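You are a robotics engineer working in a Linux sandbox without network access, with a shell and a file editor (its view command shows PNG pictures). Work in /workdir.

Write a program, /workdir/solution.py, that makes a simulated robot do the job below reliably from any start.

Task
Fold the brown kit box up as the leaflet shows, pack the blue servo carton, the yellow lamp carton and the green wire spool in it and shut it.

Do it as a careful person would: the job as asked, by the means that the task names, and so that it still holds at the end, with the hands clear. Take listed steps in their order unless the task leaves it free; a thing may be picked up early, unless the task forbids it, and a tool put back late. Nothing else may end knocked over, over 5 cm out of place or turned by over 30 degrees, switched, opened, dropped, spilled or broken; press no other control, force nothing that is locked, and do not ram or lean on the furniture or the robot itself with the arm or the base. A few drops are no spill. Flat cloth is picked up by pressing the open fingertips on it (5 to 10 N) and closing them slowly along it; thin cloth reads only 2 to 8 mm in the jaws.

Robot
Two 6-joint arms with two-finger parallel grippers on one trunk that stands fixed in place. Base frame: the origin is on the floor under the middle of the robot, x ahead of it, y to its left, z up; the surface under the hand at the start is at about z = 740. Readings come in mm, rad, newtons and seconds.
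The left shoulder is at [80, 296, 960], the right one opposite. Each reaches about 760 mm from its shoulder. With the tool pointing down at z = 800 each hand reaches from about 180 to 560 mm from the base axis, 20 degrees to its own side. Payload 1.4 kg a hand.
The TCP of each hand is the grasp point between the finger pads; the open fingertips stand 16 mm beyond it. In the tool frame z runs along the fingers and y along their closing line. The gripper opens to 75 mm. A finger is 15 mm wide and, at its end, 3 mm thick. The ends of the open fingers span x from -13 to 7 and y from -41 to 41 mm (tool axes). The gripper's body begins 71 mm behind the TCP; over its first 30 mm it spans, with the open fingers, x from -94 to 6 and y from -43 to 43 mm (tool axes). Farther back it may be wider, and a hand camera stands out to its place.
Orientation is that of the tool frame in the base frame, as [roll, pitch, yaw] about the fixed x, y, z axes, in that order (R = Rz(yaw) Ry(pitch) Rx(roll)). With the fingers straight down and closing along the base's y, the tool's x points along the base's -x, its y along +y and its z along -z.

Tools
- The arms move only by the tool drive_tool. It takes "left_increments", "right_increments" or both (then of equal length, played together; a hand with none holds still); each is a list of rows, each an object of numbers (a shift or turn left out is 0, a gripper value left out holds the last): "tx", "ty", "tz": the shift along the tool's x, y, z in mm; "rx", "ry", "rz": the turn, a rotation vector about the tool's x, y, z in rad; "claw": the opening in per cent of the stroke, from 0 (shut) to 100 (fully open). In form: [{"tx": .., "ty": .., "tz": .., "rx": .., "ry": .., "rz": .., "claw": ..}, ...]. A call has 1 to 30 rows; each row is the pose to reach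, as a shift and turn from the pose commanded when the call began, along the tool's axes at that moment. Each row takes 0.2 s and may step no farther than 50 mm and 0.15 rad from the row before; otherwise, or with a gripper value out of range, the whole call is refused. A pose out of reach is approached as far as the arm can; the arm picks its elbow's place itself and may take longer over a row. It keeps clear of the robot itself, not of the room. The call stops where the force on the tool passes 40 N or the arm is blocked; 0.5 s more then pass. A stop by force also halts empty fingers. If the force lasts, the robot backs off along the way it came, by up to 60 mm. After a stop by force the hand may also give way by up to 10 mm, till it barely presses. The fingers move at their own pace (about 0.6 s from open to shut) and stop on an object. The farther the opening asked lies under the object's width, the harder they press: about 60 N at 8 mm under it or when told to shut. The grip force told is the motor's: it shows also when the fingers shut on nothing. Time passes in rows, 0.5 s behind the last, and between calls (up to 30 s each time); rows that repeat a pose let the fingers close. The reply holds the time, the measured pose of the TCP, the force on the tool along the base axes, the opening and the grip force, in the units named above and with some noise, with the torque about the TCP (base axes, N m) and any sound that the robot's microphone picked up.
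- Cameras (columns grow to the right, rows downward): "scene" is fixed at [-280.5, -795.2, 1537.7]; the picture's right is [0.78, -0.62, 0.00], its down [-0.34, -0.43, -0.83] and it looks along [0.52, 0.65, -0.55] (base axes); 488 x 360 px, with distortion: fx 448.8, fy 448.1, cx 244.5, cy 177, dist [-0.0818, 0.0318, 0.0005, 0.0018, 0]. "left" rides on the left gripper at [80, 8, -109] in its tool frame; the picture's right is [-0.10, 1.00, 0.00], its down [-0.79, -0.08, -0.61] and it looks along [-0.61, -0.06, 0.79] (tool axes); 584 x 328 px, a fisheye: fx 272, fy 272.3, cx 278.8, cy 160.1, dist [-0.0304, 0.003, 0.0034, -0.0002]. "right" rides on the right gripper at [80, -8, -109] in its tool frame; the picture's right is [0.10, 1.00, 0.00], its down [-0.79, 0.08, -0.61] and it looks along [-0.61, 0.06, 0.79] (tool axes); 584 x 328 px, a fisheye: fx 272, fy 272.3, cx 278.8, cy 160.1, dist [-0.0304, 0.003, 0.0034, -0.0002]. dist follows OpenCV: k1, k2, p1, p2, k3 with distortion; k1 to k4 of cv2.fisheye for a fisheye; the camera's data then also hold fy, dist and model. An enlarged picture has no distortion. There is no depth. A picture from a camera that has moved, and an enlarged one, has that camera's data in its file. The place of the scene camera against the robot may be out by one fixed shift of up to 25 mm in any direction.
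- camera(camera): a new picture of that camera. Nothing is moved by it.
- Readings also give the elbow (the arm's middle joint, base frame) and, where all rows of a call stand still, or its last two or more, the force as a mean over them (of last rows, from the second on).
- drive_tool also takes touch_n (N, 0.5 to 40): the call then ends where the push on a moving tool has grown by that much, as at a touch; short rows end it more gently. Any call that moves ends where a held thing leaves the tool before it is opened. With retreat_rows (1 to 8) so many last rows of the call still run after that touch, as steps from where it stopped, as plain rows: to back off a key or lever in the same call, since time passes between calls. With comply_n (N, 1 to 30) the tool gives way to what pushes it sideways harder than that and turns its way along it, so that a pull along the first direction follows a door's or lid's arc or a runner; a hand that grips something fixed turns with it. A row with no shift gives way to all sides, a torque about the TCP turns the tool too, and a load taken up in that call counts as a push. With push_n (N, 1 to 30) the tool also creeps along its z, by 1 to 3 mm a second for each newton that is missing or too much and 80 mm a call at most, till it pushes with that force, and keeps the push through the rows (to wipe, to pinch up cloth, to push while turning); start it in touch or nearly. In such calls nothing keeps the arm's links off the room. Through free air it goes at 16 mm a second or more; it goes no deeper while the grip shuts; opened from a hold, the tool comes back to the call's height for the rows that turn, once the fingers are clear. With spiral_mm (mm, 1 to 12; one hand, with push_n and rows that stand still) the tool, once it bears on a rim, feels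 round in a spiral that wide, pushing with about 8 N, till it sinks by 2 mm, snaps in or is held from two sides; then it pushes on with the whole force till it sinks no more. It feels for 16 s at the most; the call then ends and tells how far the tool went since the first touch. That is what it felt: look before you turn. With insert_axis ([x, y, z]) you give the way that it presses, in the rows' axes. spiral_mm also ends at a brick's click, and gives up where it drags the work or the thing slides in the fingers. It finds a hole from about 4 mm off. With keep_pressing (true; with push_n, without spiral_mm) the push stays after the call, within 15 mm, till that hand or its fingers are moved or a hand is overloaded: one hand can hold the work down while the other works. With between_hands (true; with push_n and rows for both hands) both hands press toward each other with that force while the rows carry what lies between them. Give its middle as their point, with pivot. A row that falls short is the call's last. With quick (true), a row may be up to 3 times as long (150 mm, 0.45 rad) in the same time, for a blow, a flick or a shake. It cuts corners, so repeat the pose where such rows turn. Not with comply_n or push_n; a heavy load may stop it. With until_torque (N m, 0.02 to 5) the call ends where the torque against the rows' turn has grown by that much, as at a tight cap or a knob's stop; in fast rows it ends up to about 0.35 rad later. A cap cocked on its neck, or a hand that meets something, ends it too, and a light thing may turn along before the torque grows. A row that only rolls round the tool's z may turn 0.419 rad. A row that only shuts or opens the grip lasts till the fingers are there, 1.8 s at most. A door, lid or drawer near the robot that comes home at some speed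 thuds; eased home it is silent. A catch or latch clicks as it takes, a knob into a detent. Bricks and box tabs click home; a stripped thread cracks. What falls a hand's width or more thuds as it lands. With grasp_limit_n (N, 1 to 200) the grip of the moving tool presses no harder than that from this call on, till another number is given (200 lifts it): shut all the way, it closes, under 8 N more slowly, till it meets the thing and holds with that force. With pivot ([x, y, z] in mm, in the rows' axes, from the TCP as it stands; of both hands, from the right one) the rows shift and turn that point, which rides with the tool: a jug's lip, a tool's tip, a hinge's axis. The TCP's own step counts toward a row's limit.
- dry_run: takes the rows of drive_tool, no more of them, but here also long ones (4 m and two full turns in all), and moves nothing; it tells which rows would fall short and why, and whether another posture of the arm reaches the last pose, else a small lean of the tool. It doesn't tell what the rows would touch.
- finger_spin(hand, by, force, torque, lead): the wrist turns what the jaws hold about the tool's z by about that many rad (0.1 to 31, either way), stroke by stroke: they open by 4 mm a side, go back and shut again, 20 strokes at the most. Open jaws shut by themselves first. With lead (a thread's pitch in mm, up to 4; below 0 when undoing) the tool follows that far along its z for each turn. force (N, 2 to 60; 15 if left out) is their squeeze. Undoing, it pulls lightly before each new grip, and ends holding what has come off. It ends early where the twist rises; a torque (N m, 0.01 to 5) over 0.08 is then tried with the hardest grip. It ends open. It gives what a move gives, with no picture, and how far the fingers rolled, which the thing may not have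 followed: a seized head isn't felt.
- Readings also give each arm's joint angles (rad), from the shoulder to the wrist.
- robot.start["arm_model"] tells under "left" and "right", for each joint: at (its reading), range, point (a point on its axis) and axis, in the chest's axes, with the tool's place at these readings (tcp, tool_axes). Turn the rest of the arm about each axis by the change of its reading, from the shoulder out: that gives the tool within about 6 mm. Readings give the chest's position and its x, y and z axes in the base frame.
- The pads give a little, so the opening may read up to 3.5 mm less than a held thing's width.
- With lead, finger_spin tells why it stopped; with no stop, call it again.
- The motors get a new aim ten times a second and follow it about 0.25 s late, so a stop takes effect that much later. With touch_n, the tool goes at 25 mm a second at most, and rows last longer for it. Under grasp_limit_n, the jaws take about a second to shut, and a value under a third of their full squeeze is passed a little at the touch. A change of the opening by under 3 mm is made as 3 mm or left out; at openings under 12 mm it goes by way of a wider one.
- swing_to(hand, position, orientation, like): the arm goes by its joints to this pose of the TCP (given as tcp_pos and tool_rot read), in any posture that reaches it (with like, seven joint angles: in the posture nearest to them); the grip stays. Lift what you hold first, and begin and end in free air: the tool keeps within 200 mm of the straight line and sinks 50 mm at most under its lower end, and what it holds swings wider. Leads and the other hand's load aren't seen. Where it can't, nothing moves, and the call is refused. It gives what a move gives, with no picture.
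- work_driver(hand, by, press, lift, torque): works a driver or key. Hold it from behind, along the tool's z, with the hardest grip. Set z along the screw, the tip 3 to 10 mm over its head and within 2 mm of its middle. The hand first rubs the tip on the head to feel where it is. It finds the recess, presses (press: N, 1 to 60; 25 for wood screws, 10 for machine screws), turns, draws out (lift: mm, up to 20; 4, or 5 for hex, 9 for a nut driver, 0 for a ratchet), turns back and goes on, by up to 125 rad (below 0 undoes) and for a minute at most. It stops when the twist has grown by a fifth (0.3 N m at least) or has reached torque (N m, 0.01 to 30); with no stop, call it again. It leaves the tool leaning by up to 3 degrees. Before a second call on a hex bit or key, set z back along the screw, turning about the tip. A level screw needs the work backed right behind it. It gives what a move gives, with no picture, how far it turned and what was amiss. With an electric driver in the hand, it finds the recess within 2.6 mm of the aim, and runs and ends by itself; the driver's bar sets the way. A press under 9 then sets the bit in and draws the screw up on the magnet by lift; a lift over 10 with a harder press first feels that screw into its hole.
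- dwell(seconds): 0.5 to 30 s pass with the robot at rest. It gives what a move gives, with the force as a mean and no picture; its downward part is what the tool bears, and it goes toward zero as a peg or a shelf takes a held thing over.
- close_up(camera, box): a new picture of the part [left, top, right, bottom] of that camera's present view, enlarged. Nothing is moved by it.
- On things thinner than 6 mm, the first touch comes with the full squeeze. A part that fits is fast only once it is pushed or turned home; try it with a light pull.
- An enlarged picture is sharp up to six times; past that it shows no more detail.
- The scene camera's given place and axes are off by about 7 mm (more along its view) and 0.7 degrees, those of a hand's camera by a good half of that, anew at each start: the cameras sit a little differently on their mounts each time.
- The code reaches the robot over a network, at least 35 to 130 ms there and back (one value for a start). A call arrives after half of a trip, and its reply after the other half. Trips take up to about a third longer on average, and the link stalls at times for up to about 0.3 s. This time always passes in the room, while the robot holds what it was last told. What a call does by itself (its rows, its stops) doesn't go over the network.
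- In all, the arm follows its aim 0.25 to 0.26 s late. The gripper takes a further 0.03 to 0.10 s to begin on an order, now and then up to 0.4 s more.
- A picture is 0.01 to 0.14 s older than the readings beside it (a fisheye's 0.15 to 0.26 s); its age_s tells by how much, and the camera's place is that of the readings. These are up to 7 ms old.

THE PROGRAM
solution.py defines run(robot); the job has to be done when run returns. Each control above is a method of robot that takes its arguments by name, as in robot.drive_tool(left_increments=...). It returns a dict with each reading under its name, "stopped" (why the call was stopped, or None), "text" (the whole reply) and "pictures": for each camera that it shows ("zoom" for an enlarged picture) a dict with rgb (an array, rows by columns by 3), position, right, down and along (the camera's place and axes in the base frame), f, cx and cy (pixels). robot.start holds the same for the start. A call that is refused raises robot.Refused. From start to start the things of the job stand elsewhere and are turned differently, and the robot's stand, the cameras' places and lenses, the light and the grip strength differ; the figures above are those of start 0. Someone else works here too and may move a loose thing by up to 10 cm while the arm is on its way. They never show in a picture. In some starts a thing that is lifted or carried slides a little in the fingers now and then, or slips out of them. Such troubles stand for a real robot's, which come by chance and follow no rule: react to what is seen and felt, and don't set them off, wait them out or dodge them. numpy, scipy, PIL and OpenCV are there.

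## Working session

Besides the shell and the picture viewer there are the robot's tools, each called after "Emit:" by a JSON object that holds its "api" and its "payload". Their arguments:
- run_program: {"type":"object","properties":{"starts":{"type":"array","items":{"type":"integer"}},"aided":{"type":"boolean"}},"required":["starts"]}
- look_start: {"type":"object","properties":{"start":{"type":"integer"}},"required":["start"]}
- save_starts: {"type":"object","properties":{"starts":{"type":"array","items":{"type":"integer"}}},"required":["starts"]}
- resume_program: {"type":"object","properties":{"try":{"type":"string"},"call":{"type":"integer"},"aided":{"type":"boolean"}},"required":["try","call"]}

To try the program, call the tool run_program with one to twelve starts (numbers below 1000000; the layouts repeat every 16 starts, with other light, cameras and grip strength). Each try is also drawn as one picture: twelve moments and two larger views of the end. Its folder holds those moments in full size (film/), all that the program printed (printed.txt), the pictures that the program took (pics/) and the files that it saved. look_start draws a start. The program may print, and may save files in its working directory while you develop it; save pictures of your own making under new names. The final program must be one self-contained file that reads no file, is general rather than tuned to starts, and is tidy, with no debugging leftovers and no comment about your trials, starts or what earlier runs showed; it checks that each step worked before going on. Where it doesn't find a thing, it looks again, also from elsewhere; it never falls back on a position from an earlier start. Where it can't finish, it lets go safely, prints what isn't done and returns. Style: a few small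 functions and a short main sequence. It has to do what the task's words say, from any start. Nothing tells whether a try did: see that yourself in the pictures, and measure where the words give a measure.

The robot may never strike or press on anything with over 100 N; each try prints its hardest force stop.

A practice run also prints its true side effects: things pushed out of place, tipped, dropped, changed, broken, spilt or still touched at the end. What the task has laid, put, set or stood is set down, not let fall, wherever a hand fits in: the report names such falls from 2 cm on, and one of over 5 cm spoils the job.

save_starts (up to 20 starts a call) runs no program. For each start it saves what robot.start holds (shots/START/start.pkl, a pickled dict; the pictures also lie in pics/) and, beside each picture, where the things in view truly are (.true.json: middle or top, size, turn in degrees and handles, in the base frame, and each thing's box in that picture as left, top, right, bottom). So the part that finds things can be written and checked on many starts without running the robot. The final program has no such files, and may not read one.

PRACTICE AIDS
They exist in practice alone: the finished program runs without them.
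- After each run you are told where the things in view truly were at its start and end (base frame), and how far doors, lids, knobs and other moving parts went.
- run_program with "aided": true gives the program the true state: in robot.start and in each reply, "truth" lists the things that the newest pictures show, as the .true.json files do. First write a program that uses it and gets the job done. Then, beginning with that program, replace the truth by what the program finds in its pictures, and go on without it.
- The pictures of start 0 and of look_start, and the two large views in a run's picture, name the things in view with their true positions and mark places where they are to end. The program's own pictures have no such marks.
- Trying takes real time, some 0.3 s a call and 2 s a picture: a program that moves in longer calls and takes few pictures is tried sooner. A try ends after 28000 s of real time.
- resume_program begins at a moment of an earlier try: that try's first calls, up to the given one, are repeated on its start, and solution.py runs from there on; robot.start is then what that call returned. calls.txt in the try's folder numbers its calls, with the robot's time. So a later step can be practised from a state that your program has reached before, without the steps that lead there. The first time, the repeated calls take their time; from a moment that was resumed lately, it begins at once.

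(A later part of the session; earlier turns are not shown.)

```bash
cd /workdir/dev; cat p5_survey.py
```

```text
# ---------------------------------------------------------------- surveying the table

# Points on the leaflet's sheet, across and up from the middle of its foot: its brown drawings, and paper between them.
LEAFLET_LEAN = frame(rotation=rot(X, 62))
DRAWINGS = [(u, v, 0) for u in (-150, -50, 51, 152) for v in (222, 140)] + [(u, 52, 0) for u in (-150, -24, 128)]
PAPER = [(u, v, 0) for u in (-150, -100, -50, 0, 50, 100, 150) for v in (182, 97)] + [(u, 52, 0) for u in (-91, 45, 75, 185)] + [
    (u, v, 0) for u in (-201, 201) for v in (30, 170, 250)] + [(u, 270, 0) for u in (60, 110, 160)]
ITEMS = {"blue servo carton": (60, 42, 22), "yellow lamp carton": (70, 36, 20), "green wire spool": (46, 46, 22)}
CELLS = np.stack([*np.mgrid[100:900:8, -720:720:8], np.full((100, 180), TABLE_Z)], -1)
MIDDLE = level(450, 0, 0, TABLE_Z)
WAYS = (rot(Z, np.arange(0, 360, 15)) @ X)[:, :2].T


def seek(rig, name, find, views):
    """What a function finds in the views; where it finds nothing, the hands look where it last was, then all over the table."""
    for attempt, hand in enumerate(rig.hands * 7):
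        found = find(views)
        if found is not None:
            return found
        if name in rig.things and attempt < 4:
            poses, _ = viewpoints(hand, rig.things[name].pose[None, :3, 3], 230, 380, 30)
        else:
            poses, _ = viewpoints(hand, apply(MIDDLE, rig.random.uniform((-150, -350, 0), (200, 350, 0), (1, 3))), 330, 520, 40)
        poses = poses[(poses[:, 2, 3] > 1030) | ("leaflet" in rig.things)]
        if len(poses):
            hand.travel(poses[(poses @ hand.mount)[:20, 2, 2].argmin()], 75)
            views.append(hand.view())
    raise Trouble(f"the {name} is nowhere to be seen")


def find_leaflet(rig, views, around, spread):
    points, weights = apply(LEAFLET_LEAN, DRAWINGS + PAPER), np.r_[[1.0] * len(DRAWINGS), [-len(DRAWINGS) / len(PAPER)] * len(PAPER)]
    pose = seek(rig, "leaflet", lambda views: locate(rig, views, points, weights, around, spread), views)
    rig.things["leaflet"] = Block(pose @ LEAFLET_LEAN, (-213, 0, -100), (213, 300, 3))
    return pose


def outline(name, size, share=1.0):
    """Points round an item's foot, in a frame under its middle; a share narrows the spool."""
    ring = rot(Z, np.arange(0, 360, 9)) @ X
    return (share * ring if "spool" in name else np.clip(1.5 * ring, -1, 1)) * size / 2


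def patch_reach(view, colour, point):
    """How far the patch of a colour round a point reaches in all directions, or nan where an arm or the picture's rim cuts it off."""
    _, labels = cv2.connectedComponents(cv2.dilate(view.colours[colour].astype(np.uint8), np.ones((5, 5), np.uint8)))
    near = view.read(labels, point + np.c_[(*grid(*[np.arange(-36, 37, 3)] * 2), np.zeros(625))])
    pixels = np.argwhere(np.isin(labels, np.flatnonzero(np.bincount(near, near > 0) > 20)) & view.colours[colour])[:, ::-1]
    if len(pixels) < 60:
        return np.full(WAYS.shape[1], np.nan)
    x, y = pixels[(pixels @ WAYS).argmax(0)].T
    return np.where(cv2.erode(view.clear, np.ones((3, 3), np.uint8))[y, x], (pixels @ WAYS).max(0), np.nan)


def fit_item(rig, name, size, spot, patches):
    """The misfit in mm and the place of an item of this size near a spot, from views with the reach of its patch."""
    foot = outline(name, size, 0.83)
    rims = np.vstack([foot + Z, foot + size * Z])

    def misfit(poses):
        return np.mean([scale * np.nanmean(abs((view.pixels(apply(poses, rims)) @ WAYS).max(-2) - reach), -1) for scale, view, reach in patches], 0)

    pose = search(rig, lambda poses: -misfit(poses), level(*spot[:2], 0, TABLE_Z + CARD / 2), (30, 30, 90), 1000)
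    return misfit(pose) + (size[2] != ITEMS[name][2]), Block(pose, -size * (0.5, 0.5, 0), size * (0.5, 0.5, 1))


def find_item(rig, name, views, hidden=8):
    """An item as it lies, flat or on its side; None where the views do not show it, or hide more of its 24 sides than allowed."""
    colour, cells, last = name.split()[0], CELLS + 12 * Z, rig.things[name].pose if name in rig.things else MIDDLE
    votes = sum(view.read(view.colours[colour], cells) for view in views) / (sum(view.shows(cells) for view in views) + 0.2 * len(views))
    votes = cv2.blur(votes, (7, 7)) * (rig.inland(cells) > -20) / (150 + norm(cells - last[:3, 3], axis=-1))
    sizes = np.array(ITEMS[name])[[[0, 1, 2], [0, 2, 1]]][:1 + ("carton" in name)]
    for _ in range(3):
        if votes.max() < 1e-5:
            break
        spot = cells.reshape(-1, 3)[votes.argmax()]
        votes[norm(cells - spot, axis=-1) < 90] = 0
        patches = [(norm(view.camera[:3, 3] - spot) / view.picture["f"], view, patch_reach(view, colour, spot)) for view in views]
        patches = sorted((patch for patch in patches if np.isnan(patch[2]).sum() <= hidden), key=lambda patch: patch[0] + np.isnan(patch[2]).mean())[:2]
        if patches:
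            misfit, block = min((fit_item(rig, name, size, spot, patches) for size in sizes), key=lambda fit: fit[0])
            print('item', name, len(patches), where(block.pose), block.high[2], misfit.round(1), np.isnan(patches[0][2]).sum(), TRUE.get(name))
            if misfit < 5.5:
                return block
    return None


def table_edge(rig, views):
    """A frame on the table's near edge, with x across the table, from where the views show the dark floor."""
    cells = CELLS[::2, 30:-30:2].reshape(-1, 3)
    votes = np.sign(sum(view.read(2.0 * np.any(list(view.colours.values()), 0) - 1, cells) for view in views))
    return search(rig, lambda poses: (apply(inv(poses), cells)[..., 0] > 0) @ votes, level(250, 0, 0, TABLE_Z), (350, 0, 80), 600)


def far_apart(hand, count):
    """Poses with a good view of the blank, in postures that differ as much as they can."""
    box = hand.rig.box
    poses, q = viewpoints(hand, apply(box.pose, surface(box, 40)), 220, 340, 55)
    told = np.array([np.linalg.slogdet(information(hand.sight(pose), box)[-6:, -6:] + np.eye(6) / 100)[1] for pose in poses[:200]])
    good = np.argsort(-told)[:max(count, len(told) // 3)]
    chosen = list(good[:1])
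    while len(chosen) < min(count, len(good)):
        chosen.append(good[norm(q[good, None] - q[chosen], axis=-1).min(1).argmax()])
    return poses[sorted(chosen, key=lambda n: q[n, 5])]


def shoot_blank(hand):
    """Views of the blank from several postures, each with the arm's reading; the camera's mount is fitted on the way."""
    shots, share = [], 0
    hand.other.park()
    for pose in far_apart(hand, 7):
        hand.travel(pose, 75)
        shots.append((hand, hand.reading(), hand.view()))
        log_view(hand, shots[-1][2], None)
        if share < 0.74:
            fingers = hand.rig.robot.close_up(camera=hand.side, box=[170, 90, 380, 300])["pictures"]["zoom"]
            hand.mount, share = max((hand.mount, share), fit_mount(fingers, hand.mount, hand.opening()), key=lambda fit: fit[1])
    return shots


def fit_blank(view, pose, loose):
    """Fit the flat blank near a pose, and the camera, to a view; None if that fails."""
    fit = None if pose is None else fit_box(view, Box(pose), np.r_[loose[:3], [0.01] * len(CREASES), loose[3:]])
    return fit if fit and fit.beats(70, 2) else None


def adjust(rig, sightings):
    """Fit the arms' errors and the blank's pose to the cameras' poses as seen from the blank; gives each view's misfit."""
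    def residual(x):
        for hand, own in zip(rig.hands, x[4:].reshape(2, 9)):
            hand.chain.correct(np.radians(own[:6]), own[6:], x[3])
        blank, errors = rig.box.pose @ level(*x[:3]), []
        for hand, reading, fit in sightings:
            off = log6(inv(fit.camera) @ fit.box.pose @ inv(blank) @ hand.pose(reading) @ hand.mount)
            doubt = np.linalg.cholesky(fit.covariance[-6:, -6:] + np.diag(np.square(CAMERA_DOUBT)))
            errors.append(np.linalg.solve(doubt, np.r_[off[:3], np.degrees(off[3:])]))
        return np.ravel(errors)

    spread = np.r_[60, 60, 20, 1, [0.3, 0.3, 0.3, 3, 3, 3, 3, 3, 3] * 2]
    x = 0 * spread
    for scale in (15, 5, 2.5):
        x = robust_fit(residual, x, spread, scale, 3, 1)[0]
    misfits = norm(residual(x * spread).reshape(-1, 6), axis=1)
    rig.box = rig.box.at(rig.box.pose @ level(*(x * spread)[:3]))
    print('adjust', len(sightings), where(rig.box.pose), (x * spread)[3:], misfits)
    return misfits


def learn_offsets(rig, shots):
    """Calibrate both arms from their shots; True if enough of these then agree."""
    for slack in (1, 0.4):
        sightings = []
        for hand, reading, view in shots:
            view.camera = hand.pose(reading) @ hand.mount
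            pose = locate_box(rig, [view], rig.box, (120, 120, 30)) if slack == 1 else rig.box.pose
            fit = fit_blank(view, pose, np.r_[0.01, 0.01, 0.01, slack * np.array([25, 25, 25, 5, 5, 5])])
            sightings += [(hand, reading, fit)] * bool(fit)
        misfits = adjust(rig, sightings) if sightings else []
    agreeing = [hand for (hand, *_), misfit in zip(sightings, misfits) if misfit < 6]
    return all(agreeing.count(hand) >= 5 for hand in rig.hands)


def calibrate(rig):
    """Learn the readings' errors from views of the flat blank; gives these views."""
    for _ in range(3):
        shots = [shot for hand in rig.hands for shot in shoot_blank(hand)]
        agreed = learn_offsets(rig, shots)
        for hand in rig.hands:
            hand.goal = hand.pose()
        if agreed:
            return [view for *_, view in shots]
    raise Trouble("the hands cannot be calibrated")


def survey(rig):
    """Find the blank and the leaflet, calibrate the arms, and find the table's edge and the items."""
    picture = rig.robot.start["pictures"]["scene"]
    scene = View(picture, camera_pose(picture), np.vstack([hand.balls() for hand in rig.hands]), table_grey(picture["rgb"]))
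    views = [scene, *(hand.view() for hand in rig.hands)]
    rig.box = Box(seek(rig, "box", lambda views: locate_box(rig, views, Box(MIDDLE), (300, 400, 180)), views))
    fit = fit_blank(scene, locate_box(rig, [scene], rig.box, (120, 120, 30)), (20, 20, 2, 12, 12, 12, 0.7, 0.7, 0.7))
    if fit:
        rig.box, scene.camera = fit.box, fit.camera
    leaflet = find_leaflet(rig, [scene], MIDDLE @ level(100, 0, 0), (450, 650, 180))
    print('first', leaflet[:2, 3], yaw_of(leaflet).round(), rig.box.pose[:2, 3], yaw_of(rig.box.pose).round())
    views = calibrate(rig)
    leaflet = find_leaflet(rig, views, leaflet, (130, 130, 20))
    print('leaflet', leaflet[:2, 3], yaw_of(leaflet).round())
    rig.edge = table_edge(rig, views)
    for name in ITEMS:
        rig.things[name] = seek(rig, name, lambda views: find_item(rig, name, views) or find_item(rig, name, views[-1:]), views)
```

```bash
cd /workdir/runs; grep -h "SAYS" 07[0-4]_start*/dev.txt | sed 's/SAYS [0-9.]*//' | cut -c1-220 | grep -i "reach" | sort | uniq -c | sort -rn | head -20; grep -h "SAYS" 07[0-4]_start*/dev.txt | sed 's/SAYS [0-9.]*//; s/[0-9.]\+/N/g' | cut -c1-140 | sort | uniq -c | sort -rn | head -20
```

```text
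      2    right hand out of reach, approached as far as the arm can: row 4 (row 4: joint 4 at its end (1 is at the shoulder); short by 7.0 mm and 0.0 rad)
      2    right hand out of reach, approached as far as the arm can: row 3 (row 3: joint 4 at its end (1 is at the shoulder); short by 13.0 mm and 0.0 rad)
      2    left hand out of reach, approached as far as the arm can: row 1 (row 1: the arm would meet the robot's body; short by 11.0 mm and 0.035 rad)
      1    right hand out of reach, approached as far as the arm can: row 5 (row 5: joint 4 at its end (1 is at the shoulder); short by 5.0 mm and 0.0 rad)
      1    right hand out of reach, approached as far as the arm can: row 5 (row 5: joint 4 at its end (1 is at the shoulder); short by 16.0 mm and 0.0 rad)
      1    right hand out of reach, approached as far as the arm can: row 4 (row 4: joint 4 at its end (1 is at the shoulder); short by 5.0 mm and 0.0 rad)
      1    right hand out of reach, approached as far as the arm can: row 4 (row 4: joint 4 at its end (1 is at the shoulder); short by 20.0 mm and 0.0 rad)
      1    right hand out of reach, approached as far as the arm can: row 3 (row 3: joint 4 at its end (1 is at the shoulder); short by 5.0 mm and 0.0 rad)
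      1    right hand out of reach, approached as far as the arm can: row 3 (row 3: joint 4 at its end (1 is at the shoulder); short by 18.0 mm and 0.0 rad)
      1    right hand out of reach, approached as far as the arm can: row 23 (row 23: joint 4 at its end (1 is at the shoulder); short by 8.0 mm and 0.035 rad)
      1    right hand out of reach, approached as far as the arm can: row 2 (row 2: the arm would meet the other arm; short by 11.0 mm and 0.017 rad)
      1    right hand out of reach, approached as far as the arm can: row 2 (row 2: joint 4 at its end (1 is at the shoulder); short by 9.0 mm and 0.0 rad)
      1    right hand out of reach, approached as far as the arm can: row 19 (row 19: joint 4 at its end (1 is at the shoulder); short by 9.0 mm and 0.017 rad)
      1    right hand out of reach, approached as far as the arm can: row 16 (row 16: the arm would meet the robot's body; short by 34.0 mm and 0.087 rad)
      1    right hand out of reach, approached as far as the arm can: row 13 (row 13: the arm can't take that pose from this posture; short by 31.0 mm and 0.087 rad)
      1    right hand out of reach, approached as far as the arm can: row 11 (row 11: the arm would meet the other arm; short by 7.0 mm and 0.0 rad)
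      1    right hand out of reach, approached as far as the arm can: row 1 (row 1: joint 4 at its end (1 is at the shoulder); short by 15.0 mm and 0.0 rad)
      1    right hand out of reach, approached as far as the arm can: row 1 (row 1: joint 4 at its end (1 is at the shoulder); short by 11.0 mm and 0.017 rad)
      1    left hand out of reach, approached as far as the arm can: row 9 (row 9: the arm would meet the robot's body; short by 8.0 mm and 0.017 rad)
      1    left hand out of reach, approached as far as the arm can: row 7 (row 7: the arm would meet the robot's body; short by 7.0 mm and 0.017 rad)
     37    stopped in row N (left hand): the arm was blocked (hand on something outside); the commanded pose is now the measured one
     35    stopped in row N (right hand): the arm was blocked (hand on something outside); the commanded pose is now the measured one
     29    heard: click, click
     15    right hand out of reach, approached as far as the arm can: row N (row N: joint N at its end (N is at the shoulder); short by N mm and N r
     12    stopped in row N (right hand): the held thing left the tool; the commanded pose is now the measured one
     12    stopped in row N (left hand): the held thing left the tool; the commanded pose is now the measured one
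     11    left hand out of reach, approached as far as the arm can: row N (row N: the arm would meet the robot's body; short by N mm and N rad)
      8    stopped in row N (right hand): the force on the tool passed its limit at N N (the readings are from after the stop); the commanded pose i
      8    stopped in row N (left hand): the force on the tool passed its limit at N N (the readings are from after the stop); the commanded pose is
      7    left hand out of reach, approached as far as the arm can: row N (row N: joint N at its end (N is at the shoulder); short by N mm and N ra
      6    stopped in row N (right hand): the arm was blocked; the commanded pose is now the measured one
      3    left hand out of reach, approached as far as the arm can: row N (row N: the arm would meet the other arm; short by N mm and N rad)
      2    the right forearm leant on something, up to N N
      2    right hand out of reach, approached as far as the arm can: row N (row N: the arm would meet the other arm; short by N mm and N rad)
      1    the left forearm leant on something, up to N N
      1    stopped in row N (left hand): the arm was blocked (hand on the robot's body); the commanded pose is now the measured one
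      1    right hand out of reach, approached as far as the arm can: row N (row N: the arm would meet the robot's body; short by N mm and N rad)
      1    right hand out of reach, approached as far as the arm can: row N (row N: the arm can't take that pose from this posture; short by N mm an
      1    heard: thud
```

```bash
cd /workdir/runs; for f in 074_start*/dev.txt; do echo $f; grep -B1 "apart" $f | grep -v '^--' | cut -c1-130; grep -A8 "TWIST lid flap" $f | grep "see" | tail -1 | cut -c1-140; done
```

```text
074_start10/dev.txt
    see82 l t1033 167/14 (394,-38,179) fw90 wt90 iw90 rs90 rfe90 ls93 lfe90 | true (396,-37,179) wt82 iw97 
  apart [158.6 102.8 101.  105.6  93. ]
    see133 l t1632 89/15 (406,-19,175) l92 lf90 | true (408,-19,175) lf86 rbe90 
  apart [80.  43.4]
    see134 l t1636 80/9 (403,-17,175) bw87 l92 lf90 | true (408,-19,175) lf86 rbe90 
  apart [154.6  90. ]
    see109 l t1445 234/32 (426,-25,128) lf59 | true (428,-26,128) lf107 
074_start14/dev.txt
    see82 r t1060 161/22 (399,38,360) fw89 wt88 iw90 rs92 rfe90 ls92 lfe90 | true (397,48,359) wt76 iw103 | amiss lbe
  apart [147.8  81.8  82.4  93.4  16.4]
    see142 l t1730 114/13 (406,-12,175) bw87 l93 lf90 | true (406,-4,175) wt95 iw84 lf86 rlw88 lbe89 
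  apart [106.2  36.8]
    see110 r t1454 115/16 (446,-30,99) rbe91 | true (444,-23,99) wt95 iw84 
074_start17/dev.txt
    see72 l t881 162/34 (398,-43,180) wt37 iw24 rs95 ls90 | true (401,-41,179) wt51 iw5 rfe96 lfe99 
  apart [ 99.6  86.8 141.6 140.   53. ]
    see73 l t886 167/25 (399,-44,181) fw49 wt41 iw27 rs96 ls89 lbe89 | true (401,-41,179) fw52 wt51 iw5 rs92 rfe96 lfe99 
  apart [221.6 221.8 293.6 287.6 154.6]
    see74 l t891 215/78 (400,-63,180) fw27 iw-2 rs93 rfe80 ls90 | true (401,-41,179) fw52 wt51 iw5 rfe96 lfe99 | amiss lfe
  apart [321.4 363.4 434.2 434.4 322.8]
    see75 l t896 212/30 (402,-45,180) fw49 wt40 iw25 rs91 ls92 | true (401,-41,179) wt51 iw5 rfe96 lfe99 | amiss l
  apart [447.6 510.6 628.2 624.  440.2]
    see79 l t966 204/32 (401,-47,180) fw90 wt90 iw90 rs92 rfe90 ls93 lfe90 | true (402,-45,179) wt80 iw98 | amiss l
  apart [184.8 120.  122.  133.   99.2]
    see145 l t1676 78/10 (403,-12,174) bw87 l94 lf90 | true (405,-10,174) lf85 rbe90 lbe90 
  apart [72. -1.]
    see111 r t1384 117/15 (449,-36,99)  | true (448,-34,98)  
074_start18/dev.txt
074_start19/dev.txt
    see77 l t1053 231/48 (378,-121,176) fw49 wt43 iw64 rs89 | true (382,-116,177) wt39 rfe90 | amiss l
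  apart [135.8 202.2 185.2 187.8 134.2]
    see78 l t1059 70/19 (377,-120,176) wt43 iw62 | true (382,-116,177) wt39 iw66 rs90 rfe90 
  apart [132.2 260.8 213.6 220.  126. ]
    see84 l t1178 192/38 (404,-41,167) fw49 wt43 iw64 rs89 ls90 | true (408,-35,168) wt39 iw70 | amiss l
  apart [121.2 169.2 163.  165.2 116.2]
    see85 l t1182 156/34 (403,-40,167) wt41 iw59 rs90 ls89 | true (408,-35,168) iw70 | amiss l
  apart [205.  304.8 279.2 271.2 180.6]
    see86 l t1187 184/31 (405,-40,167) wt44 iw64 ls90 | true (408,-35,168) wt39 iw70 rfe89 | amiss wt
  apart [332.4 470.2 431.4 419.  304.8]
    see87 l t1192 198/44 (404,-41,167) fw49 wt43 iw62 rs89 ls90 | true (408,-35,168) wt39 iw70 | amiss wt l
  apart [457.4 641.8 585.8 576.2 414.8]
    see91 l t1269 181/97 (421,-73,167) fw26 iw2 l1 rs89 rfe95 lbe98 | true (408,-35,168) fw52 wt39 iw71 rfe89 ls92 lbe94 | amiss r
  apart [ 48.2 100.6 105.8 100.  122.8]
    see92 l t1273 181/43 (404,-41,167) wt43 iw64 rs91 ls93 | true (408,-35,168) wt39 iw71 rfe89 | amiss wt
  apart [167.8 255.8 247.  251.2 243. ]
    see93 l t1278 240/57 (405,-39,167) wt45 iw66 rs91 ls93 | true (408,-35,168) wt39 iw71 | amiss l
  apart [254.6 461.6 396.2 414.2 342.4]
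    see97 l t1356 195/42 (405,-42,167) fw49 iw66 rs90 ls93 | true (409,-37,168) fw52 wt39 iw72 | amiss wt
  apart [109.  169.8 162.8 147.8 158.2]
    see98 l t1360 185/79 (402,-61,167) fw26 iw1 lf2 rs91 rfe89 ls91 | true (409,-37,168) fw52 wt39 iw72 | amiss rbe lfe
  apart [202.2 306.4 293.8 274.6 295.8]
    see99 l t1365 216/74 (405,-44,167) wt45 iw67 rs91 ls92 | true (409,-37,168) wt39 iw72 | amiss l
  apart [296.4 478.  431.  408.8 453.2]
    see100 l t1370 205/61 (404,-43,167) fw49 wt45 iw64 rs91 ls93 | true (409,-37,168) fw52 wt39 iw72 rfe89 | amiss wt l
  apart [411.  646.4 582.  564.8 547.4]
    see106 l t1488 187/26 (413,-29,171) wt60 iw18 rs91 ls92 | true (416,-24,172) wt34 iw72 
  apart [113.  162.  136.6 171.4 132.4]
    see107 l t1493 215/50 (412,-29,171) fw49 wt44 iw64 rs91 ls93 | true (416,-24,172) wt34 iw72 rfe90 | amiss wt l
  apart [233.4 347.  307.8 337.8 270. ]
    see108 l t1498 201/33 (413,-29,171) wt43 iw63 rs90 ls92 | true (416,-24,172) wt34 iw72 rfe90 
  apart [364.4 528.2 476.6 500.6 390. ]
    see109 l t1502 173/32 (413,-29,171) fw49 wt44 iw63 rs91 ls92 | true (416,-24,172) wt34 iw72 
  apart [479.  682.  611.8 634.6 491.8]
    see113 l t1587 203/63 (411,-31,171) fw49 wt43 iw62 rs92 ls93 | true (415,-26,171) fw52 wt34 iw72 rfe89 | amiss wt l
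  apart [104.8 165.2 153.  158.6  96.2]
    see114 l t1594 85/11 (412,-31,171) wt42 iw63 ls91 | true (415,-26,171) wt34 iw72 rs91 
  apart [104.2 243.6 187.4 186.2 170.8]
074_start20/dev.txt
074_start23/dev.txt
    see84 l t1069 87/6 (397,-43,179) fw90 wt89 iw90 rs90 rfe90 ls92 lfe90 | true (399,-40,179) wt74 iw104 
  apart [83.4 27.6 14.2 34.4 79.6]
    see85 l t1074 72/22 (396,-43,179) fw80 wt90 iw90 rfe94 ls90 | true (399,-40,179) fw90 wt74 iw104 rs92 rfe90 lfe90 | amiss lfe
  apart [142.2  62.6  62.6  64.4  98.2]
    see162 l t1940 91/1 (404,-16,174) bw87 l92 lf90 | true (408,-12,174) wt81 iw98 lf86 rbe90 lbe90 
  apart [90.4 28.4]
    see133 r t1693 159/10 (440,-33,105) rbe97 | true (442,-30,104) wt81 iw98 
074_start25/dev.txt
    see87 l t1094 83/18 (394,-61,158) fw90 wt90 iw90 rs89 rfe90 ls95 lfe90 | true (394,-57,159) wt80 iw99 
  apart [72.2 26.8  1.4 17.8 14.2]
    see139 l t1704 8/100 (413,-24,175) bw87 l90 lf90 | true (379,-66,187) bw83 l65 lf44 rbe89 | amiss wt l ls
  apart [-52.  -78.4]
    see140 l t1710 56/30 (385,-76,97) bw50 l44 | true (378,-66,187) bw73 l58 lf45 rbe88 | amiss lf
  apart [-16.8 -40.4]
    see141 l t1716 64/37 (381,-68,188) l90 lf90 | true (381,-68,187) bw74 l58 rbe88 | amiss l
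  apart [  25. -100.]
074_start27/dev.txt
    see103 l t1290 140/25 (407,-94,183) fw90 wt89 iw90 rs90 rfe90 ls91 lfe90 | true (407,-93,183) wt82 iw98 
  apart [125.   98.4  96.4  88.8  79.6]
    see104 l t1295 224/43 (406,-95,183) fw90 wt90 iw90 rs90 rfe90 ls93 lfe90 | true (407,-93,183) wt82 iw98 | amiss l
  apart [323.2 257.4 250.4 236.2 218.2]
    see165 l t1975 98/4 (404,-15,174) l91 lf90 | true (406,-15,173) lf86 rbe89 lbe89 
  apart [95.6 41.4]
    see136 r t1704 74/1 (447,-22,104)  | true (448,-23,104)  
074_start28/dev.txt
    see76 l t1005 207/15 (402,-56,171) fw90 wt89 iw90 rs92 rfe90 ls91 lfe90 | true (407,-56,171) wt81 iw98 
  apart [198.  144.2 134.4 141.  113. ]
    see137 l t1655 95/12 (406,-9,175) bw86 l95 lf90 | true (409,-12,175) wt81 iw98 lf86 rbe89 
  apart [87.8 50.2]
    see138 l t1658 83/4 (403,-8,175) bw88 l92 lf90 | true (409,-12,175) wt81 iw98 lf86 rbe89 
  apart [168.4  84.6]
    see109 r t1427 70/8 (429,-6,96)  | true (433,-8,96) wt81 iw98 
074_start30/dev.txt
    see101 l t1274 228/38 (387,-66,151) fw90 wt90 iw90 rs90 rfe89 ls93 lfe90 | true (385,-58,151) wt82 iw97 
  apart [205.2 174.8 161.6 147.4 144.4]
    see102 l t1278 216/43 (387,-66,151) fw90 wt89 iw90 rs90 rfe90 ls93 lfe90 | true (385,-58,151) wt82 iw97 | amiss l
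  apart [395.4 311.6 300.8 279.2 268. ]
    see168 l t1999 115/10 (408,-15,175) bw87 l94 lf90 | true (406,-8,175) lf86 rbe89 lbe89 
  apart [109.   46.4]
    see136 r t1725 119/19 (448,-28,107)  | true (449,-22,107)  
074_start8/dev.txt
    see126 r t1724 198/20 (373,19,5) fw49 wt40 iw25 rs92 ls89 | true (374,18,5) wt48 iw10 rfe94 rbe88 lfe98 
  apart [121.4 137.  186.  179.8  97.8]
    see127 r t1727 209/18 (372,20,5) fw49 wt39 iw25 rs92 | true (374,18,5) wt48 iw10 rfe94 rbe88 ls92 lfe98 
  apart [245.8 275.6 384.2 373.  203. ]
    see128 r t1733 119/10 (372,21,5) fw48 wt39 iw25 rs92 | true (374,18,5) fw52 wt48 iw10 rfe94 ls92 lfe98 
  apart [283.  324.2 497.2 474.8 193.6]
    see129 r t1738 149/12 (372,19,5) fw49 wt39 iw25 rs93 ls91 | true (374,18,5) wt48 iw10 rfe94 rbe88 lfe98 
  apart [366.8 423.6 639.  609.6 270.8]
    see135 r t1855 83/2 (377,3,10) fw89 wt89 iw90 rs92 rfe90 ls92 lfe90 | true (377,1,10) wt81 iw98 
  apart [81.8 17.  14.6 17.4 -8.8]
    see194 l t2530 153/3 (389,-15,177) bw85 l88 lf90 rs92 | true (393,-15,176) l94 lf86 rlw89 lbe90 
  apart [151.2 -11.2]
    see164 l t2270 119/7 (389,-11,127)  | true (389,-11,127) bw43 l22 lf7 
```

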